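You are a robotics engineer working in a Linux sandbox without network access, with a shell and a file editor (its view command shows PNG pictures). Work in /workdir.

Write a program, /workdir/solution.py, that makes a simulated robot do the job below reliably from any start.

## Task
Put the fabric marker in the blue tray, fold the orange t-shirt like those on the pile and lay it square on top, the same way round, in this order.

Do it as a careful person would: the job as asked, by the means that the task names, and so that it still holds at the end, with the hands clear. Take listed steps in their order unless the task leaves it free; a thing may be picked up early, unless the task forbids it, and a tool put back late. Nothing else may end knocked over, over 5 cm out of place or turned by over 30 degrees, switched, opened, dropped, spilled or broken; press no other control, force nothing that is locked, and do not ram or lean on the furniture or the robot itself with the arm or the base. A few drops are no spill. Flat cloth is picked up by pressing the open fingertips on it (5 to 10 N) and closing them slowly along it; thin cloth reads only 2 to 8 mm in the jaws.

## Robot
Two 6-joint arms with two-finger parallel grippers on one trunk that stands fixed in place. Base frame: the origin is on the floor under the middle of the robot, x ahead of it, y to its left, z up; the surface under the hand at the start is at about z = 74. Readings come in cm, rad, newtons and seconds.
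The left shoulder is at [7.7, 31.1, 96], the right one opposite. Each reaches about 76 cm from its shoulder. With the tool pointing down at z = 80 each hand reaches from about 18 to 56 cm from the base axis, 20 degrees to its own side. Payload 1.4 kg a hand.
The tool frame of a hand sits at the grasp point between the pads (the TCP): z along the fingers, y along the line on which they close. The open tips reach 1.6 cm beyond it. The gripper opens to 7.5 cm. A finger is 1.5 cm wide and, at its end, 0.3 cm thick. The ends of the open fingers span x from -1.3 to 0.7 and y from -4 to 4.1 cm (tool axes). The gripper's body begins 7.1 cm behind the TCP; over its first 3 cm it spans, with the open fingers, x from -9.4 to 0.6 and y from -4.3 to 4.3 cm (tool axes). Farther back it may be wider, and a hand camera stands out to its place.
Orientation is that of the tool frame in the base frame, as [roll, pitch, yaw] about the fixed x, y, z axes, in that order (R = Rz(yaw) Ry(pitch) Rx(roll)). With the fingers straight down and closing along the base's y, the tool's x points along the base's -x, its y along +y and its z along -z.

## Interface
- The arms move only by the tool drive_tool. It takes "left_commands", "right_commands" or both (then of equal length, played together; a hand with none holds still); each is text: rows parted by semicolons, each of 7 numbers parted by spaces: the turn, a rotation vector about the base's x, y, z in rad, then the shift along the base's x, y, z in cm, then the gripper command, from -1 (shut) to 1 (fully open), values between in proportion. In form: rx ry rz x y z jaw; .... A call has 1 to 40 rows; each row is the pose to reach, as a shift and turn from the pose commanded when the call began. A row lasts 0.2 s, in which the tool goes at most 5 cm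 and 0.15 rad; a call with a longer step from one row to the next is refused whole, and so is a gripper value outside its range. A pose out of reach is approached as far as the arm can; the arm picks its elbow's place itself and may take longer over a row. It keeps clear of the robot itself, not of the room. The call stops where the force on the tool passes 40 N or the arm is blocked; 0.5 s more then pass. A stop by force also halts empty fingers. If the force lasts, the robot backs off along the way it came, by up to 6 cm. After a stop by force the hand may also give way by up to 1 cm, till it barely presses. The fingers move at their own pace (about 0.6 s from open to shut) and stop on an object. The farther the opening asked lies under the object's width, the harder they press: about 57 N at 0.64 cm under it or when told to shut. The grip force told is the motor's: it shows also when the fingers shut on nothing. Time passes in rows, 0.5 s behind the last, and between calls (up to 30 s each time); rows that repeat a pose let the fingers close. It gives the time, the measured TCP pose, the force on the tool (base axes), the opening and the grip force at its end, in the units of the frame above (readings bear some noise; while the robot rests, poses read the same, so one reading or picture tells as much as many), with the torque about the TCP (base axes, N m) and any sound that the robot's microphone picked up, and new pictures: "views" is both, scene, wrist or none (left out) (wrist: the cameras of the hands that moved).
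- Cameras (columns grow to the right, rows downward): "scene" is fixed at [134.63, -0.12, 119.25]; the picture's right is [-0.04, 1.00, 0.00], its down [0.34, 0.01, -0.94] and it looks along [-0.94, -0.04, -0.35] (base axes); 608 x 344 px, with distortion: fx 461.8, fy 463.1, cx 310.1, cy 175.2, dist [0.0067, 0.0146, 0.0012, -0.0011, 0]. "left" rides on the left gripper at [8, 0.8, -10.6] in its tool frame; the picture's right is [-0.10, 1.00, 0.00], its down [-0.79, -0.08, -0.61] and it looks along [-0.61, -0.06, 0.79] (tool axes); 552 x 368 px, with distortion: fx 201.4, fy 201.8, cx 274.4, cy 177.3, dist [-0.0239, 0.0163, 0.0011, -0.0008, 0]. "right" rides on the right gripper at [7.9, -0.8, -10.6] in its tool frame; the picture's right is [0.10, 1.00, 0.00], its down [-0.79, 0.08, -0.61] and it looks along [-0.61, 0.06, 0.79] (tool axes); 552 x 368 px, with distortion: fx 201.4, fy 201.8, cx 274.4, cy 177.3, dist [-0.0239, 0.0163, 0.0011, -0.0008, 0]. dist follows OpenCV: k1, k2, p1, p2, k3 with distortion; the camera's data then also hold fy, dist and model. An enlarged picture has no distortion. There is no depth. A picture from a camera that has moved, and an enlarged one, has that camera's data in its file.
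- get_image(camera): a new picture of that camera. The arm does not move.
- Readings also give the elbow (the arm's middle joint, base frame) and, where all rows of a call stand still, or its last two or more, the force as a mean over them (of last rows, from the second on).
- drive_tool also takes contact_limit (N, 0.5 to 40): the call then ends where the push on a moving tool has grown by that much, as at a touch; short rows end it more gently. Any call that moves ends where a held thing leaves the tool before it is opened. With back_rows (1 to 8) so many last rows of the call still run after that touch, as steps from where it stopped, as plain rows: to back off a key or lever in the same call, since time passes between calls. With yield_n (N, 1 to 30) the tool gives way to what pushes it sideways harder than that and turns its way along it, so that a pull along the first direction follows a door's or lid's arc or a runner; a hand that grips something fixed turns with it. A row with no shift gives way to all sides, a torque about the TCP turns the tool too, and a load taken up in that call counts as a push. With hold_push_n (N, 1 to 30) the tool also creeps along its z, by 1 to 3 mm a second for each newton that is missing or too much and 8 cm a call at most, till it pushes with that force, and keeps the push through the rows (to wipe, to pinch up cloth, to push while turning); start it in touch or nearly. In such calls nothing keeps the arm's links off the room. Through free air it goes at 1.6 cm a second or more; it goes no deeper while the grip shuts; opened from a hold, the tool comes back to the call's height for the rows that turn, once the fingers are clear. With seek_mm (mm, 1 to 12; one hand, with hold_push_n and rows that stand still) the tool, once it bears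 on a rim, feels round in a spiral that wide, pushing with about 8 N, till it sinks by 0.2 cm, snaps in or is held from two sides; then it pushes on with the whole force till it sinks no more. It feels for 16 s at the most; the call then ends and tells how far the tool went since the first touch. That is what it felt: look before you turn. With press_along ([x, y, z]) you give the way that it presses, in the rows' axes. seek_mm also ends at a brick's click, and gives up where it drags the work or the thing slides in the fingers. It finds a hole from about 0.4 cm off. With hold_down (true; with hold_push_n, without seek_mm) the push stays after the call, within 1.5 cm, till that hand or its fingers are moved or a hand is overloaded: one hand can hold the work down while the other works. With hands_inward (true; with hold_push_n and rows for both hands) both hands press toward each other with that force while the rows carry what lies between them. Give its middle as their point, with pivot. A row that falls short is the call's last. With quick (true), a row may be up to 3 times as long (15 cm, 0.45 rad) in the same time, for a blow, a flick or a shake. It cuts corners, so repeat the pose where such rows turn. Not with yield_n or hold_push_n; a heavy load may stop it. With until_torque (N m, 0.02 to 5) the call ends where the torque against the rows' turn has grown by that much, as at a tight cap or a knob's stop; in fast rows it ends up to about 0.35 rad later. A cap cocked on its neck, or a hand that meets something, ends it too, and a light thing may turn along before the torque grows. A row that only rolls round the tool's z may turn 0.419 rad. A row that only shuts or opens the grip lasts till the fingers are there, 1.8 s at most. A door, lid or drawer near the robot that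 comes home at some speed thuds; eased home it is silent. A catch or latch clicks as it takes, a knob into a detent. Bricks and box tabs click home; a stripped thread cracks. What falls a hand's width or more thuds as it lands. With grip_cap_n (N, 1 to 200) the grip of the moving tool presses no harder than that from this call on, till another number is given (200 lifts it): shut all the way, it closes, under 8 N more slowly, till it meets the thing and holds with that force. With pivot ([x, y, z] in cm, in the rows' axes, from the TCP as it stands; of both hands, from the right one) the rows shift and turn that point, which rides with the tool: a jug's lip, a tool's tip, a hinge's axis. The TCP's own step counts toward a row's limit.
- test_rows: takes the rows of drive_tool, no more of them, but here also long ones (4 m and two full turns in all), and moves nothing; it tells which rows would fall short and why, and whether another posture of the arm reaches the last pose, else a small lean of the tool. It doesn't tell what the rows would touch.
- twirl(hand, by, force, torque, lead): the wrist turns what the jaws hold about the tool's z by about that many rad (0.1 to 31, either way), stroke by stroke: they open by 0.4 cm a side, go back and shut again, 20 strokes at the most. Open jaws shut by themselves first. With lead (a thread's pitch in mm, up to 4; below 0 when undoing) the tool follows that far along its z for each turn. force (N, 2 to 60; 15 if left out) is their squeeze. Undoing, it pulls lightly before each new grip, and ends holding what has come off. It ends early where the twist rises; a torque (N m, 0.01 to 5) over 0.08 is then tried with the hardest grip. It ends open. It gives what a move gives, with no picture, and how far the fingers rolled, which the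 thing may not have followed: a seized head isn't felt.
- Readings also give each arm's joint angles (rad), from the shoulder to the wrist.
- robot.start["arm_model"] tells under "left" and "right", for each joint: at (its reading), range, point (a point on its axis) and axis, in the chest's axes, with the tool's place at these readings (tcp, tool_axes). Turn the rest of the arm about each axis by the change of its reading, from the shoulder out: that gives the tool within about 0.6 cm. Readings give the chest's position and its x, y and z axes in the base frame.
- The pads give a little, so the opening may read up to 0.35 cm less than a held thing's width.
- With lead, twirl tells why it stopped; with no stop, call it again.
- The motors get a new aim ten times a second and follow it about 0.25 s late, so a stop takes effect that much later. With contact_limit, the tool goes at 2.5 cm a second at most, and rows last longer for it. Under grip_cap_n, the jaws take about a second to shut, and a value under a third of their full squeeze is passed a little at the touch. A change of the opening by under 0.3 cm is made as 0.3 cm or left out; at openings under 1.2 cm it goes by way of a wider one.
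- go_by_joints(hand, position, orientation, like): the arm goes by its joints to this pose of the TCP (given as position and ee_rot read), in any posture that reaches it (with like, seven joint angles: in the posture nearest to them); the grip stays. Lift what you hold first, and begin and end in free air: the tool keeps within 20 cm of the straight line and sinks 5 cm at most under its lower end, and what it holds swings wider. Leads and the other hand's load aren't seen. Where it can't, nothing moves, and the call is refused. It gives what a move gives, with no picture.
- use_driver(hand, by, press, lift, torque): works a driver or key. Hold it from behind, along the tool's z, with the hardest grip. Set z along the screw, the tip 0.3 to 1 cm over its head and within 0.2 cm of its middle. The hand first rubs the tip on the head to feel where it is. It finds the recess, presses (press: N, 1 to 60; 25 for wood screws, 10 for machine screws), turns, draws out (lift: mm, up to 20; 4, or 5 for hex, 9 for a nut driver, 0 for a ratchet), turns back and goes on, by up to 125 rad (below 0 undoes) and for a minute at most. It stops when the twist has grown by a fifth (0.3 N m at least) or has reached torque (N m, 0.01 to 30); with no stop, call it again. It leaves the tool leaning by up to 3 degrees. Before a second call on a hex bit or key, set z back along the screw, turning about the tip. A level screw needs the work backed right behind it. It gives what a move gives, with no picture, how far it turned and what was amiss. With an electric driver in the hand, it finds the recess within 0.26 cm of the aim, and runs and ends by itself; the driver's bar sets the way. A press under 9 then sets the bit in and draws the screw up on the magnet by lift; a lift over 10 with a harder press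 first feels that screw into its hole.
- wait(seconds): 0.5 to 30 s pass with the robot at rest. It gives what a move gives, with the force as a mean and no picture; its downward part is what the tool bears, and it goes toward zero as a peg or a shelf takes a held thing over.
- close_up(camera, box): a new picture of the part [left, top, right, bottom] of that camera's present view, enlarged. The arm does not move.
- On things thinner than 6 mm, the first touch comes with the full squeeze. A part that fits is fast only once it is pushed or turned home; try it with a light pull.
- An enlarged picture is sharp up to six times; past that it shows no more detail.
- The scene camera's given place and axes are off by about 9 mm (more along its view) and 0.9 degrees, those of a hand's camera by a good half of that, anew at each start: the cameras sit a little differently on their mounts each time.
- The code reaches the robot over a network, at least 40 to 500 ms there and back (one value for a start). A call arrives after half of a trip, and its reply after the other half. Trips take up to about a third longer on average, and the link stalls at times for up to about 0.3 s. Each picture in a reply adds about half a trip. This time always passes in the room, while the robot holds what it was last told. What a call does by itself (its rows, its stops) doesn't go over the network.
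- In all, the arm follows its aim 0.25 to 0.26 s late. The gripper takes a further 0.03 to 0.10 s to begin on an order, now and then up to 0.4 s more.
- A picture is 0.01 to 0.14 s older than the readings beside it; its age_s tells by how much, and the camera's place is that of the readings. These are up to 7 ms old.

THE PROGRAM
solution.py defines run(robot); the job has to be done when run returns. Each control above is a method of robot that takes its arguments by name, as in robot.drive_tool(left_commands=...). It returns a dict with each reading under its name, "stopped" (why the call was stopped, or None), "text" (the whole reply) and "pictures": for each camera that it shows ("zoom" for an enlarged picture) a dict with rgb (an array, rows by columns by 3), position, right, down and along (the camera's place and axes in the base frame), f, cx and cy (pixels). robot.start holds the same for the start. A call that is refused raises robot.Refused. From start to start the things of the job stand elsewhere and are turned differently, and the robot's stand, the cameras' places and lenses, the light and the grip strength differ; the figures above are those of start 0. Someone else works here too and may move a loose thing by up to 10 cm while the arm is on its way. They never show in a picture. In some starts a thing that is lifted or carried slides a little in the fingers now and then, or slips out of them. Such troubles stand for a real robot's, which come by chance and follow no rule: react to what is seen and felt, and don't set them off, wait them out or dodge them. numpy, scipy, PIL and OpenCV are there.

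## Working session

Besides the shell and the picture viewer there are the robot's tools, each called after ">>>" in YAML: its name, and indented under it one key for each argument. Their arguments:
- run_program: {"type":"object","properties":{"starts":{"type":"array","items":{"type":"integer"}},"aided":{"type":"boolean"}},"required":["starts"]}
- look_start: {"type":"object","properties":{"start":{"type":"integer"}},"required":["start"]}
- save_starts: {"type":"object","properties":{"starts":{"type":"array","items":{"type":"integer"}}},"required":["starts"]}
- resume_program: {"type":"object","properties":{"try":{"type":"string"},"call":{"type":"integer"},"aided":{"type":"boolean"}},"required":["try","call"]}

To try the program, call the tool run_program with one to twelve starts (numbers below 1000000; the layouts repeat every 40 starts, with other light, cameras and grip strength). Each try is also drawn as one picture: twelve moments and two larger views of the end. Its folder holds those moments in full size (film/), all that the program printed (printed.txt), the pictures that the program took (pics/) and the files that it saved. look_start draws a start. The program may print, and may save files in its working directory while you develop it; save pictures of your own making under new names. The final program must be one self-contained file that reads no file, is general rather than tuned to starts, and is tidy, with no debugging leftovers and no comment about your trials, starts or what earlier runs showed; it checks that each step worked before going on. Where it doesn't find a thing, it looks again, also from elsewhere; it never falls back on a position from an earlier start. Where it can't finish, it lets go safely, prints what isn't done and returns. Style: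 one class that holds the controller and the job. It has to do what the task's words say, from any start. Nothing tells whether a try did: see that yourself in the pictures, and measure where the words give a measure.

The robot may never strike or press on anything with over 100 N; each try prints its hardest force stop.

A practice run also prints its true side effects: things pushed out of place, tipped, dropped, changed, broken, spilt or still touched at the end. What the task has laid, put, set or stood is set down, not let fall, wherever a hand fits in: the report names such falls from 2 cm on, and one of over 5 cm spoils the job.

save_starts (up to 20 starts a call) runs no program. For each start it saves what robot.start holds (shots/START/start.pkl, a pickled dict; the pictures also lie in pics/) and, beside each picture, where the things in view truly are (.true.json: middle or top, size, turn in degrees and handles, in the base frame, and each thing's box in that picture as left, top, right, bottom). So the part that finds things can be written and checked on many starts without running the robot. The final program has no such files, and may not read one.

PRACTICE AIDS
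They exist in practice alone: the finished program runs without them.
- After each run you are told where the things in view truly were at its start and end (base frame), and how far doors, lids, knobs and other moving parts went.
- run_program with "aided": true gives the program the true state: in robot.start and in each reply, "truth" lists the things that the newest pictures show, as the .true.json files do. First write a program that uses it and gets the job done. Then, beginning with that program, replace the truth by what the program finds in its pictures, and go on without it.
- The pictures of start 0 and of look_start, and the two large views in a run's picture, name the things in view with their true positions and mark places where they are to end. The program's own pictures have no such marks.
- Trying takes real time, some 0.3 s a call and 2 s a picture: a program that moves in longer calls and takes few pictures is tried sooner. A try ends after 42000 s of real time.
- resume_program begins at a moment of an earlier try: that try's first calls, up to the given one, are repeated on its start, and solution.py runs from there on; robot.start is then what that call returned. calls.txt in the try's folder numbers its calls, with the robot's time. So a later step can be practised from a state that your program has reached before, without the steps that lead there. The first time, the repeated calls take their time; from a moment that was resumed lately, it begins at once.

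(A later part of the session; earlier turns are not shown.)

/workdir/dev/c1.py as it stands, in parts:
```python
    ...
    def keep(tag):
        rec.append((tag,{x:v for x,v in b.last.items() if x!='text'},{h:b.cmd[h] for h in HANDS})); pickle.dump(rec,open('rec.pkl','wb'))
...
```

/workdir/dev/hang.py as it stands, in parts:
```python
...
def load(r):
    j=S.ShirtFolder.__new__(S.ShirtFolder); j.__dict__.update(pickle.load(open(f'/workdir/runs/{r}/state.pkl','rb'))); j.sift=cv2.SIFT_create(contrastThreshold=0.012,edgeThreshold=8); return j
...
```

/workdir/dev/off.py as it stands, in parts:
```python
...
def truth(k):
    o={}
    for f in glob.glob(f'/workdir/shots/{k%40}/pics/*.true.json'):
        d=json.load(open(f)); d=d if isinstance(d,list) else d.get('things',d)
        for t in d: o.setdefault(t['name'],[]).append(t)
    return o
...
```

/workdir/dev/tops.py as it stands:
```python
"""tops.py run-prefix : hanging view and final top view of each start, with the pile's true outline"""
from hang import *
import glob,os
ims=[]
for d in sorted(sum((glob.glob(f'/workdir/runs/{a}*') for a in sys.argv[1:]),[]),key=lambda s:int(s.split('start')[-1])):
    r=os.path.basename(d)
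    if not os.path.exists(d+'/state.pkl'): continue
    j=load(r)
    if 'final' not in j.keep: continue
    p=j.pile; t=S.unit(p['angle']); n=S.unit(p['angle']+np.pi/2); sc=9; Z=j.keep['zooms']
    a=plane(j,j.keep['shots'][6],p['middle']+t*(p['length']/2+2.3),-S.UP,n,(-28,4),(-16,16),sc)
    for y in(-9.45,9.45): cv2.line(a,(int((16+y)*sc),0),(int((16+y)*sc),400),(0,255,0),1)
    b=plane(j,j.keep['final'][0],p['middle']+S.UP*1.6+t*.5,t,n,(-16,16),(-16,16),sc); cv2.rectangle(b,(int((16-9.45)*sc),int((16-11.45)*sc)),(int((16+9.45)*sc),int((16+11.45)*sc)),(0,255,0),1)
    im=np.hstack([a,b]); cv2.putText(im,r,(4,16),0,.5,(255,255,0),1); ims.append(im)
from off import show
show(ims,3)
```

>>> run_program:
  starts: [1000,1007,1016,16,14,21,22,23,26,27,28,29]
  aided: true

```text
start 1000: the program ran to its end; ended at 232 s after 109 calls; force stops 0; side effects: none; picture: runs/026_start1000/film.png
truly, at the start (base frame, cm): fabric marker middle [50.5, 30.7, 74.8], turned 8.0 degrees; blue tray top [63.6, -37.5, 74.4], turned -72.0 degrees; orange t-shirt middle [42.8, 1.0, 74.2], its own corners (two of the hem, then the upper outer ends) [[18.5, 16.0, 74.2], [20.9, -17.2, 74.2], [56.0, -23.3, 74.3], [52.5, 27.0, 74.3]], the middle of its top edge [63.1, 2.5, 74.2], 100% lying open; folded orange t-shirt middle [30.0, -32.4, 79.2], turned -89.0 degrees; folded orange t-shirt middle [30.1, -32.3, 77.1], turned -88.0 degrees; folded orange t-shirt middle [30.6, -33.0, 75.0], turned -90.0 degrees; blue tray middle [63.6, -37.5, 75.5], turned -72.0 degrees
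truly, at the end (base frame, cm): fabric marker middle [63.5, -38.0, 75.2], turned -69.0 degrees; blue tray top [63.4, -37.6, 74.4], turned -72.0 degrees; orange t-shirt middle [30.2, -32.9, 81.5], its own corners (two of the hem, then the upper outer ends) [[40.4, -28.1, 81.0], [39.7, -38.4, 80.7], [36.5, -33.9, 80.8], [35.1, -38.5, 83.0]], the middle of its top edge [41.4, -31.4, 80.7], 27% lying open; folded orange t-shirt middle [30.0, -32.4, 79.2], turned -89.0 degrees; folded orange t-shirt middle [30.1, -32.3, 77.1], turned -88.0 degrees; folded orange t-shirt middle [30.6, -33.0, 75.0], turned -90.0 degrees
Done: the marker is in the tray and the t-shirt lies folded on the pile.

start 1007: the program ran to its end; ended at 256 s after 92 calls; force stops 0; side effects: none; picture: runs/026_start1007/film.png
truly, at the start (base frame, cm): fabric marker middle [61.0, 31.8, 74.8], turned -33.0 degrees; blue tray top [53.6, -39.7, 74.4], turned -76.0 degrees; orange t-shirt middle [42.8, 1.0, 74.2], its own corners (two of the hem, then the upper outer ends) [[18.5, 16.0, 74.2], [20.9, -17.2, 74.2], [56.0, -23.3, 74.3], [52.5, 27.0, 74.3]], the middle of its top edge [63.1, 2.5, 74.2], 100% lying open; folded orange t-shirt middle [30.1, -36.8, 79.2], turned -92.0 degrees; folded orange t-shirt middle [30.0, -36.9, 77.1], turned -91.0 degrees; folded orange t-shirt middle [30.5, -37.7, 75.0], turned -94.0 degrees; blue tray middle [53.6, -39.7, 75.5], turned -76.0 degrees
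truly, at the end (base frame, cm): fabric marker middle [53.3, -39.9, 75.2], turned -76.0 degrees; blue tray top [53.5, -39.7, 74.4], turned -76.0 degrees; orange t-shirt middle [29.6, -36.9, 81.7], its own corners (two of the hem, then the upper outer ends) [[37.9, -32.6, 80.4], [38.6, -44.1, 81.1], [34.8, -37.2, 81.0], [34.1, -43.7, 82.5]], the middle of its top edge [40.7, -36.6, 80.4], 26% lying open; folded orange t-shirt middle [30.1, -36.8, 79.2], turned -92.0 degrees; folded orange t-shirt middle [30.0, -36.9, 77.1], turned -91.0 degrees; folded orange t-shirt middle [30.5, -37.7, 75.0], turned -94.0 degrees; blue tray middle [53.5, -39.7, 75.5], turned -76.0 degrees
Done: the marker is in the tray and the t-shirt lies folded on the pile.

start 1016: the program ran to its end; ended at 238 s after 98 calls; force stops 0; side effects: none; picture: runs/026_start1016/film.png
truly, at the start (base frame, cm): fabric marker middle [47.2, 36.9, 74.8], turned -24.0 degrees; blue tray top [58.4, -38.3, 74.4], turned -88.0 degrees; orange t-shirt middle [42.8, 1.0, 74.2], its own corners (two of the hem, then the upper outer ends) [[18.5, 16.0, 74.2], [20.9, -17.2, 74.2], [56.0, -23.3, 74.3], [52.5, 27.0, 74.3]], the middle of its top edge [63.1, 2.5, 74.2], 100% lying open; folded orange t-shirt middle [31.0, -35.1, 79.2], turned -84.0 degrees; folded orange t-shirt middle [31.1, -34.6, 77.1], turned -83.0 degrees; folded orange t-shirt middle [31.8, -35.3, 75.0], turned -86.0 degrees; blue tray middle [58.4, -38.3, 75.5], turned -88.0 degrees
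truly, at the end (base frame, cm): fabric marker middle [57.5, -38.5, 75.2], turned -86.0 degrees; blue tray top [57.9, -38.3, 74.4], turned -88.0 degrees; orange t-shirt middle [30.7, -35.8, 81.6], its own corners (two of the hem, then the upper outer ends) [[37.8, -30.7, 80.5], [40.9, -41.7, 80.8], [35.7, -36.3, 80.9], [37.2, -40.9, 82.4]], the middle of its top edge [41.8, -34.7, 80.4], 27% lying open; folded orange t-shirt middle [31.0, -35.1, 79.2], turned -84.0 degrees; folded orange t-shirt middle [31.1, -34.6, 77.1], turned -83.0 degrees; folded orange t-shirt middle [31.8, -35.3, 75.0], turned -86.0 degrees; blue tray middle [57.9, -38.3, 75.5], turned -88.0 degrees
Done: the marker is in the tray and the t-shirt lies folded on the pile.

start 16: the program ran to its end; ended at 189 s after 88 calls; force stops 0; side effects: none; picture: runs/026_start16/film.png
truly, at the start (base frame, cm): fabric marker middle [47.2, 36.9, 74.8], turned -24.0 degrees; blue tray top [58.4, -38.3, 74.4], turned -88.0 degrees; orange t-shirt middle [42.8, 1.0, 74.2], its own corners (two of the hem, then the upper outer ends) [[18.5, 16.0, 74.2], [20.9, -17.2, 74.2], [56.0, -23.3, 74.3], [52.5, 27.0, 74.3]], the middle of its top edge [63.1, 2.5, 74.2], 100% lying open; folded orange t-shirt middle [31.0, -35.1, 79.2], turned -84.0 degrees; folded orange t-shirt middle [31.1, -34.6, 77.1], turned -83.0 degrees; folded orange t-shirt middle [31.8, -35.3, 75.0], turned -86.0 degrees; blue tray middle [58.4, -38.3, 75.5], turned -88.0 degrees
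truly, at the end (base frame, cm): fabric marker middle [57.3, -38.9, 75.2], turned -87.0 degrees; blue tray top [58.0, -38.3, 74.4], turned -89.0 degrees; orange t-shirt middle [30.6, -35.8, 81.8], its own corners (two of the hem, then the upper outer ends) [[38.5, -30.1, 81.1], [38.2, -39.0, 80.8], [36.2, -34.3, 81.3], [36.5, -40.3, 83.2]], the middle of its top edge [41.8, -34.4, 80.4], 28% lying open; folded orange t-shirt middle [31.0, -35.1, 79.2], turned -84.0 degrees; folded orange t-shirt middle [31.1, -34.6, 77.1], turned -83.0 degrees; folded orange t-shirt middle [31.8, -35.3, 75.0], turned -86.0 degrees; blue tray middle [58.0, -38.3, 75.5], turned -89.0 degrees
Done: the marker is in the tray and the t-shirt lies folded on the pile.

start 14: the program ran to its end; ended at 218 s after 88 calls; force stops 0; side effects: none; picture: runs/026_start14/film.png
truly, at the start (base frame, cm): fabric marker middle [44.3, 34.3, 74.8], turned -45.0 degrees; blue tray top [58.8, -36.7, 74.4], turned -67.0 degrees; orange t-shirt middle [42.8, 1.0, 74.2], its own corners (two of the hem, then the upper outer ends) [[18.5, 16.0, 74.2], [20.9, -17.2, 74.2], [56.0, -23.3, 74.3], [52.5, 27.0, 74.3]], the middle of its top edge [63.1, 2.5, 74.2], 100% lying open; folded orange t-shirt middle [31.6, -37.1, 79.2], turned -87.0 degrees; folded orange t-shirt middle [31.7, -36.8, 77.1], turned -86.0 degrees; folded orange t-shirt middle [32.3, -37.5, 75.0], turned -88.0 degrees; blue tray middle [58.8, -36.7, 75.5], turned -67.0 degrees
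truly, at the end (base frame, cm): fabric marker middle [58.2, -36.7, 75.2], turned -66.0 degrees; blue tray top [58.5, -36.8, 74.4], turned -67.0 degrees; orange t-shirt middle [30.2, -37.7, 81.6], its own corners (two of the hem, then the upper outer ends) [[38.6, -34.3, 80.9], [38.8, -43.4, 80.7], [35.9, -37.9, 81.4], [34.7, -42.2, 82.0]], the middle of its top edge [42.1, -36.0, 80.4], 27% lying open; folded orange t-shirt middle [31.5, -37.1, 79.2], turned -87.0 degrees; folded orange t-shirt middle [31.6, -36.8, 77.1], turned -86.0 degrees; folded orange t-shirt middle [32.3, -37.5, 75.0], turned -88.0 degrees; blue tray middle [58.5, -36.8, 75.5], turned -67.0 degrees
Done: the marker is in the tray and the t-shirt lies folded on the pile.

start 21: the program ran to its end; ended at 177 s after 88 calls; force stops 0; side effects: none; picture: runs/026_start21/film.png
truly, at the start (base frame, cm): fabric marker middle [37.6, 26.2, 74.8], turned 4.0 degrees; blue tray top [55.3, -41.2, 74.4], turned -105.0 degrees; orange t-shirt middle [42.8, 1.0, 74.2], its own corners (two of the hem, then the upper outer ends) [[18.5, 16.0, 74.2], [20.9, -17.2, 74.2], [56.0, -23.3, 74.3], [52.5, 27.0, 74.3]], the middle of its top edge [63.1, 2.5, 74.2], 100% lying open; folded orange t-shirt middle [30.5, -34.2, 79.2], turned -92.0 degrees; folded orange t-shirt middle [30.3, -34.3, 77.1], turned -91.0 degrees; folded orange t-shirt middle [30.9, -35.1, 75.0], turned -94.0 degrees
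truly, at the end (base frame, cm): fabric marker middle [54.9, -40.8, 75.2], turned 75.0 degrees; blue tray top [55.3, -41.2, 74.4], turned -105.0 degrees; orange t-shirt middle [29.7, -34.1, 81.7], its own corners (two of the hem, then the upper outer ends) [[37.0, -32.3, 81.4], [38.1, -37.4, 80.7], [35.3, -34.6, 81.4], [34.6, -38.8, 81.7]], the middle of its top edge [41.1, -34.1, 80.4], 27% lying open; folded orange t-shirt middle [30.4, -34.2, 79.2], turned -92.0 degrees; folded orange t-shirt middle [30.3, -34.3, 77.1], turned -91.0 degrees; folded orange t-shirt middle [30.9, -35.1, 75.0], turned -94.0 degrees; blue tray middle [55.3, -41.2, 75.5], turned -105.0 degrees
Done: the marker is in the tray and the t-shirt lies folded on the pile.

start 22: the program ran to its end; ended at 218 s after 109 calls; force stops 0; side effects: none; picture: runs/026_start22/film.png
truly, at the start (base frame, cm): fabric marker middle [55.3, 36.5, 74.8], turned 2.0 degrees; blue tray top [53.8, -39.1, 74.4], turned -84.0 degrees; orange t-shirt middle [42.8, 1.0, 74.2], its own corners (two of the hem, then the upper outer ends) [[18.5, 16.0, 74.2], [20.9, -17.2, 74.2], [56.0, -23.3, 74.3], [52.5, 27.0, 74.3]], the middle of its top edge [63.1, 2.5, 74.2], 100% lying open; folded orange t-shirt middle [30.8, -30.4, 79.2], turned -87.0 degrees; folded orange t-shirt middle [30.9, -30.2, 77.1], turned -86.0 degrees; folded orange t-shirt middle [31.5, -30.9, 75.0], turned -89.0 degrees; blue tray middle [53.8, -39.1, 75.5], turned -84.0 degrees
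truly, at the end (base frame, cm): fabric marker middle [53.4, -39.4, 75.2], turned -84.0 degrees; blue tray top [53.8, -39.1, 74.4], turned -84.0 degrees; orange t-shirt middle [29.7, -30.7, 81.6], its own corners (two of the hem, then the upper outer ends) [[39.3, -25.1, 81.3], [39.2, -33.7, 80.9], [34.2, -24.8, 82.3], [34.9, -36.8, 82.4]], the middle of its top edge [40.7, -30.4, 80.4], 27% lying open; folded orange t-shirt middle [30.8, -30.4, 79.2], turned -87.0 degrees; folded orange t-shirt middle [30.9, -30.2, 77.1], turned -86.0 degrees; folded orange t-shirt middle [31.5, -30.9, 75.0], turned -89.0 degrees; blue tray middle [53.8, -39.1, 75.5], turned -84.0 degrees
Done: the marker is in the tray and the t-shirt lies folded on the pile.

start 23: the program ran to its end; ended at 188 s after 88 calls; force stops 0; side effects: none; picture: runs/026_start23/film.png
truly, at the start (base frame, cm): fabric marker middle [56.4, 33.1, 74.8], turned 3.0 degrees; blue tray top [54.0, -35.9, 74.4], turned -96.0 degrees; orange t-shirt middle [42.8, 1.0, 74.2], its own corners (two of the hem, then the upper outer ends) [[18.5, 16.0, 74.2], [20.9, -17.2, 74.2], [56.0, -23.3, 74.3], [52.5, 27.0, 74.3]], the middle of its top edge [63.1, 2.5, 74.2], 100% lying open; folded orange t-shirt middle [31.6, -35.3, 79.2], turned -97.0 degrees; folded orange t-shirt middle [31.4, -35.8, 77.1], turned -96.0 degrees; folded orange t-shirt middle [31.9, -36.6, 75.0], turned -99.0 degrees; blue tray middle [54.0, -35.9, 75.5], turned -96.0 degrees
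truly, at the end (base frame, cm): fabric marker middle [53.4, -36.1, 75.2], turned -96.0 degrees; blue tray top [53.8, -35.9, 74.4], turned -96.0 degrees; orange t-shirt middle [30.8, -35.7, 81.7], its own corners (two of the hem, then the upper outer ends) [[39.5, -33.8, 80.9], [40.8, -44.3, 81.1], [35.3, -32.3, 81.7], [34.0, -43.3, 82.5]], the middle of its top edge [41.8, -37.1, 80.4], 26% lying open; folded orange t-shirt middle [31.6, -35.3, 79.2], turned -97.0 degrees; folded orange t-shirt middle [31.4, -35.8, 77.1], turned -96.0 degrees; folded orange t-shirt middle [31.9, -36.6, 75.0], turned -99.0 degrees; blue tray middle [53.8, -35.9, 75.5], turned -96.0 degrees
Done: the marker is in the tray and the t-shirt lies folded on the pile.

start 26: the program ran to its end; ended at 182 s after 88 calls; force stops 0; side effects: none; picture: runs/026_start26/film.png
truly, at the start (base frame, cm): fabric marker middle [42.2, 35.8, 74.8], turned -49.0 degrees; blue tray top [57.0, -37.2, 74.4], turned -83.0 degrees; orange t-shirt middle [42.8, 1.0, 74.2], its own corners (two of the hem, then the upper outer ends) [[18.5, 16.0, 74.2], [20.9, -17.2, 74.2], [56.0, -23.3, 74.3], [52.5, 27.0, 74.3]], the middle of its top edge [63.1, 2.5, 74.2], 100% lying open; folded orange t-shirt middle [30.5, -37.5, 79.2], turned -90.0 degrees; folded orange t-shirt middle [30.6, -37.4, 77.1], turned -89.0 degrees; folded orange t-shirt middle [31.0, -38.1, 75.0], turned -91.0 degrees; blue tray middle [57.0, -37.2, 75.5], turned -83.0 degrees
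truly, at the end (base frame, cm): fabric marker middle [56.3, -37.3, 75.2], turned -83.0 degrees; blue tray top [56.9, -37.2, 74.4], turned -83.0 degrees; orange t-shirt middle [30.1, -38.0, 81.6], its own corners (two of the hem, then the upper outer ends) [[39.6, -32.4, 80.4], [39.8, -42.2, 80.9], [36.2, -38.4, 81.6], [35.3, -44.3, 82.4]], the middle of its top edge [41.2, -37.4, 80.4], 27% lying open; folded orange t-shirt middle [30.5, -37.5, 79.2], turned -90.0 degrees; folded orange t-shirt middle [30.6, -37.4, 77.1], turned -89.0 degrees; folded orange t-shirt middle [31.0, -38.1, 75.0], turned -91.0 degrees; blue tray middle [56.9, -37.2, 75.5], turned -83.0 degrees
Done: the marker is in the tray and the t-shirt lies folded on the pile.

start 27: the program ran to its end; ended at 208 s after 88 calls; force stops 0; side effects: none; picture: runs/026_start27/film.png
truly, at the start (base frame, cm): fabric marker middle [38.1, 29.2, 74.8], turned 2.0 degrees; blue tray top [58.8, -40.5, 74.4], turned -83.0 degrees; orange t-shirt middle [42.8, 1.0, 74.2], its own corners (two of the hem, then the upper outer ends) [[18.5, 16.0, 74.2], [20.9, -17.2, 74.2], [56.0, -23.3, 74.3], [52.5, 27.0, 74.3]], the middle of its top edge [63.1, 2.5, 74.2], 100% lying open; folded orange t-shirt middle [31.0, -34.0, 79.2], turned -99.0 degrees; folded orange t-shirt middle [30.8, -34.5, 77.1], turned -97.0 degrees; folded orange t-shirt middle [31.3, -35.4, 75.0], turned -100.0 degrees
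truly, at the end (base frame, cm): fabric marker middle [58.1, -40.2, 75.2], turned -83.0 degrees; blue tray top [58.7, -40.5, 74.4], turned -83.0 degrees; orange t-shirt middle [30.6, -34.6, 81.8], its own corners (two of the hem, then the upper outer ends) [[40.7, -31.3, 81.1], [39.9, -38.4, 80.8], [36.2, -34.0, 80.9], [34.1, -41.3, 82.2]], the middle of its top edge [41.6, -35.6, 80.4], 26% lying open; folded orange t-shirt middle [30.9, -34.0, 79.2], turned -99.0 degrees; folded orange t-shirt middle [30.8, -34.5, 77.1], turned -98.0 degrees; folded orange t-shirt middle [31.3, -35.4, 75.0], turned -100.0 degrees; blue tray middle [58.7, -40.5, 75.5], turned -83.0 degrees
Done: the marker is in the tray and the t-shirt lies folded on the pile.

start 28: the program ran to its end; ended at 179 s after 88 calls; force stops 0; side effects: none; picture: runs/026_start28/film.png
truly, at the start (base frame, cm): fabric marker middle [54.1, 37.0, 74.8], turned 7.0 degrees; blue tray top [59.5, -37.8, 74.4], turned -104.0 degrees; orange t-shirt middle [42.8, 1.0, 74.2], its own corners (two of the hem, then the upper outer ends) [[18.5, 16.0, 74.2], [20.9, -17.2, 74.2], [56.0, -23.3, 74.3], [52.5, 27.0, 74.3]], the middle of its top edge [63.1, 2.5, 74.2], 100% lying open; folded orange t-shirt middle [31.4, -28.8, 79.2], turned -94.0 degrees; folded orange t-shirt middle [31.2, -29.1, 77.1], turned -93.0 degrees; folded orange t-shirt middle [31.8, -29.9, 75.0], turned -96.0 degrees; blue tray middle [59.5, -37.8, 75.5], turned -104.0 degrees
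truly, at the end (base frame, cm): fabric marker middle [58.8, -37.7, 75.2], turned 75.0 degrees; blue tray top [59.2, -37.7, 74.4], turned -104.0 degrees; orange t-shirt middle [30.4, -28.5, 81.6], its own corners (two of the hem, then the upper outer ends) [[40.6, -22.5, 81.3], [39.3, -33.1, 80.7], [34.8, -28.0, 80.8], [34.9, -34.7, 82.7]], the middle of its top edge [42.1, -28.7, 80.4], 29% lying open; folded orange t-shirt middle [31.4, -28.8, 79.2], turned -94.0 degrees; folded orange t-shirt middle [31.2, -29.1, 77.1], turned -93.0 degrees; folded orange t-shirt middle [31.8, -29.9, 75.0], turned -96.0 degrees; blue tray middle [59.2, -37.7, 75.5], turned -104.0 degrees
Done: the marker is in the tray and the t-shirt lies folded on the pile.

start 29: the program ran to its end; ended at 218 s after 92 calls; force stops 0; side effects: none; picture: runs/026_start29/film.png
truly, at the start (base frame, cm): fabric marker middle [38.3, 25.3, 74.8], turned 0.0 degrees; blue tray top [66.2, -30.7, 74.4], turned -101.0 degrees; orange t-shirt middle [42.8, 1.0, 74.2], its own corners (two of the hem, then the upper outer ends) [[18.5, 16.0, 74.2], [20.9, -17.2, 74.2], [56.0, -23.3, 74.3], [52.5, 27.0, 74.3]], the middle of its top edge [63.1, 2.5, 74.2], 100% lying open; folded orange t-shirt middle [32.3, -34.1, 79.2], turned -88.0 degrees; folded orange t-shirt middle [32.4, -33.8, 77.1], turned -86.0 degrees; folded orange t-shirt middle [33.1, -34.6, 75.0], turned -89.0 degrees
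truly, at the end (base frame, cm): fabric marker middle [65.1, -32.0, 75.2], turned 79.0 degrees; blue tray top [65.7, -30.7, 74.4], turned -100.0 degrees; orange t-shirt middle [31.6, -34.3, 81.5], its own corners (two of the hem, then the upper outer ends) [[41.4, -27.2, 80.9], [40.9, -39.6, 80.7], [37.9, -35.7, 81.4], [37.3, -40.1, 82.9]], the middle of its top edge [42.8, -32.3, 80.4], 28% lying open; folded orange t-shirt middle [32.3, -34.1, 79.2], turned -88.0 degrees; folded orange t-shirt middle [32.4, -33.8, 77.1], turned -86.0 degrees; folded orange t-shirt middle [33.1, -34.6, 75.0], turned -89.0 degrees
Done: the marker is in the tray and the t-shirt lies folded on the pile.
```

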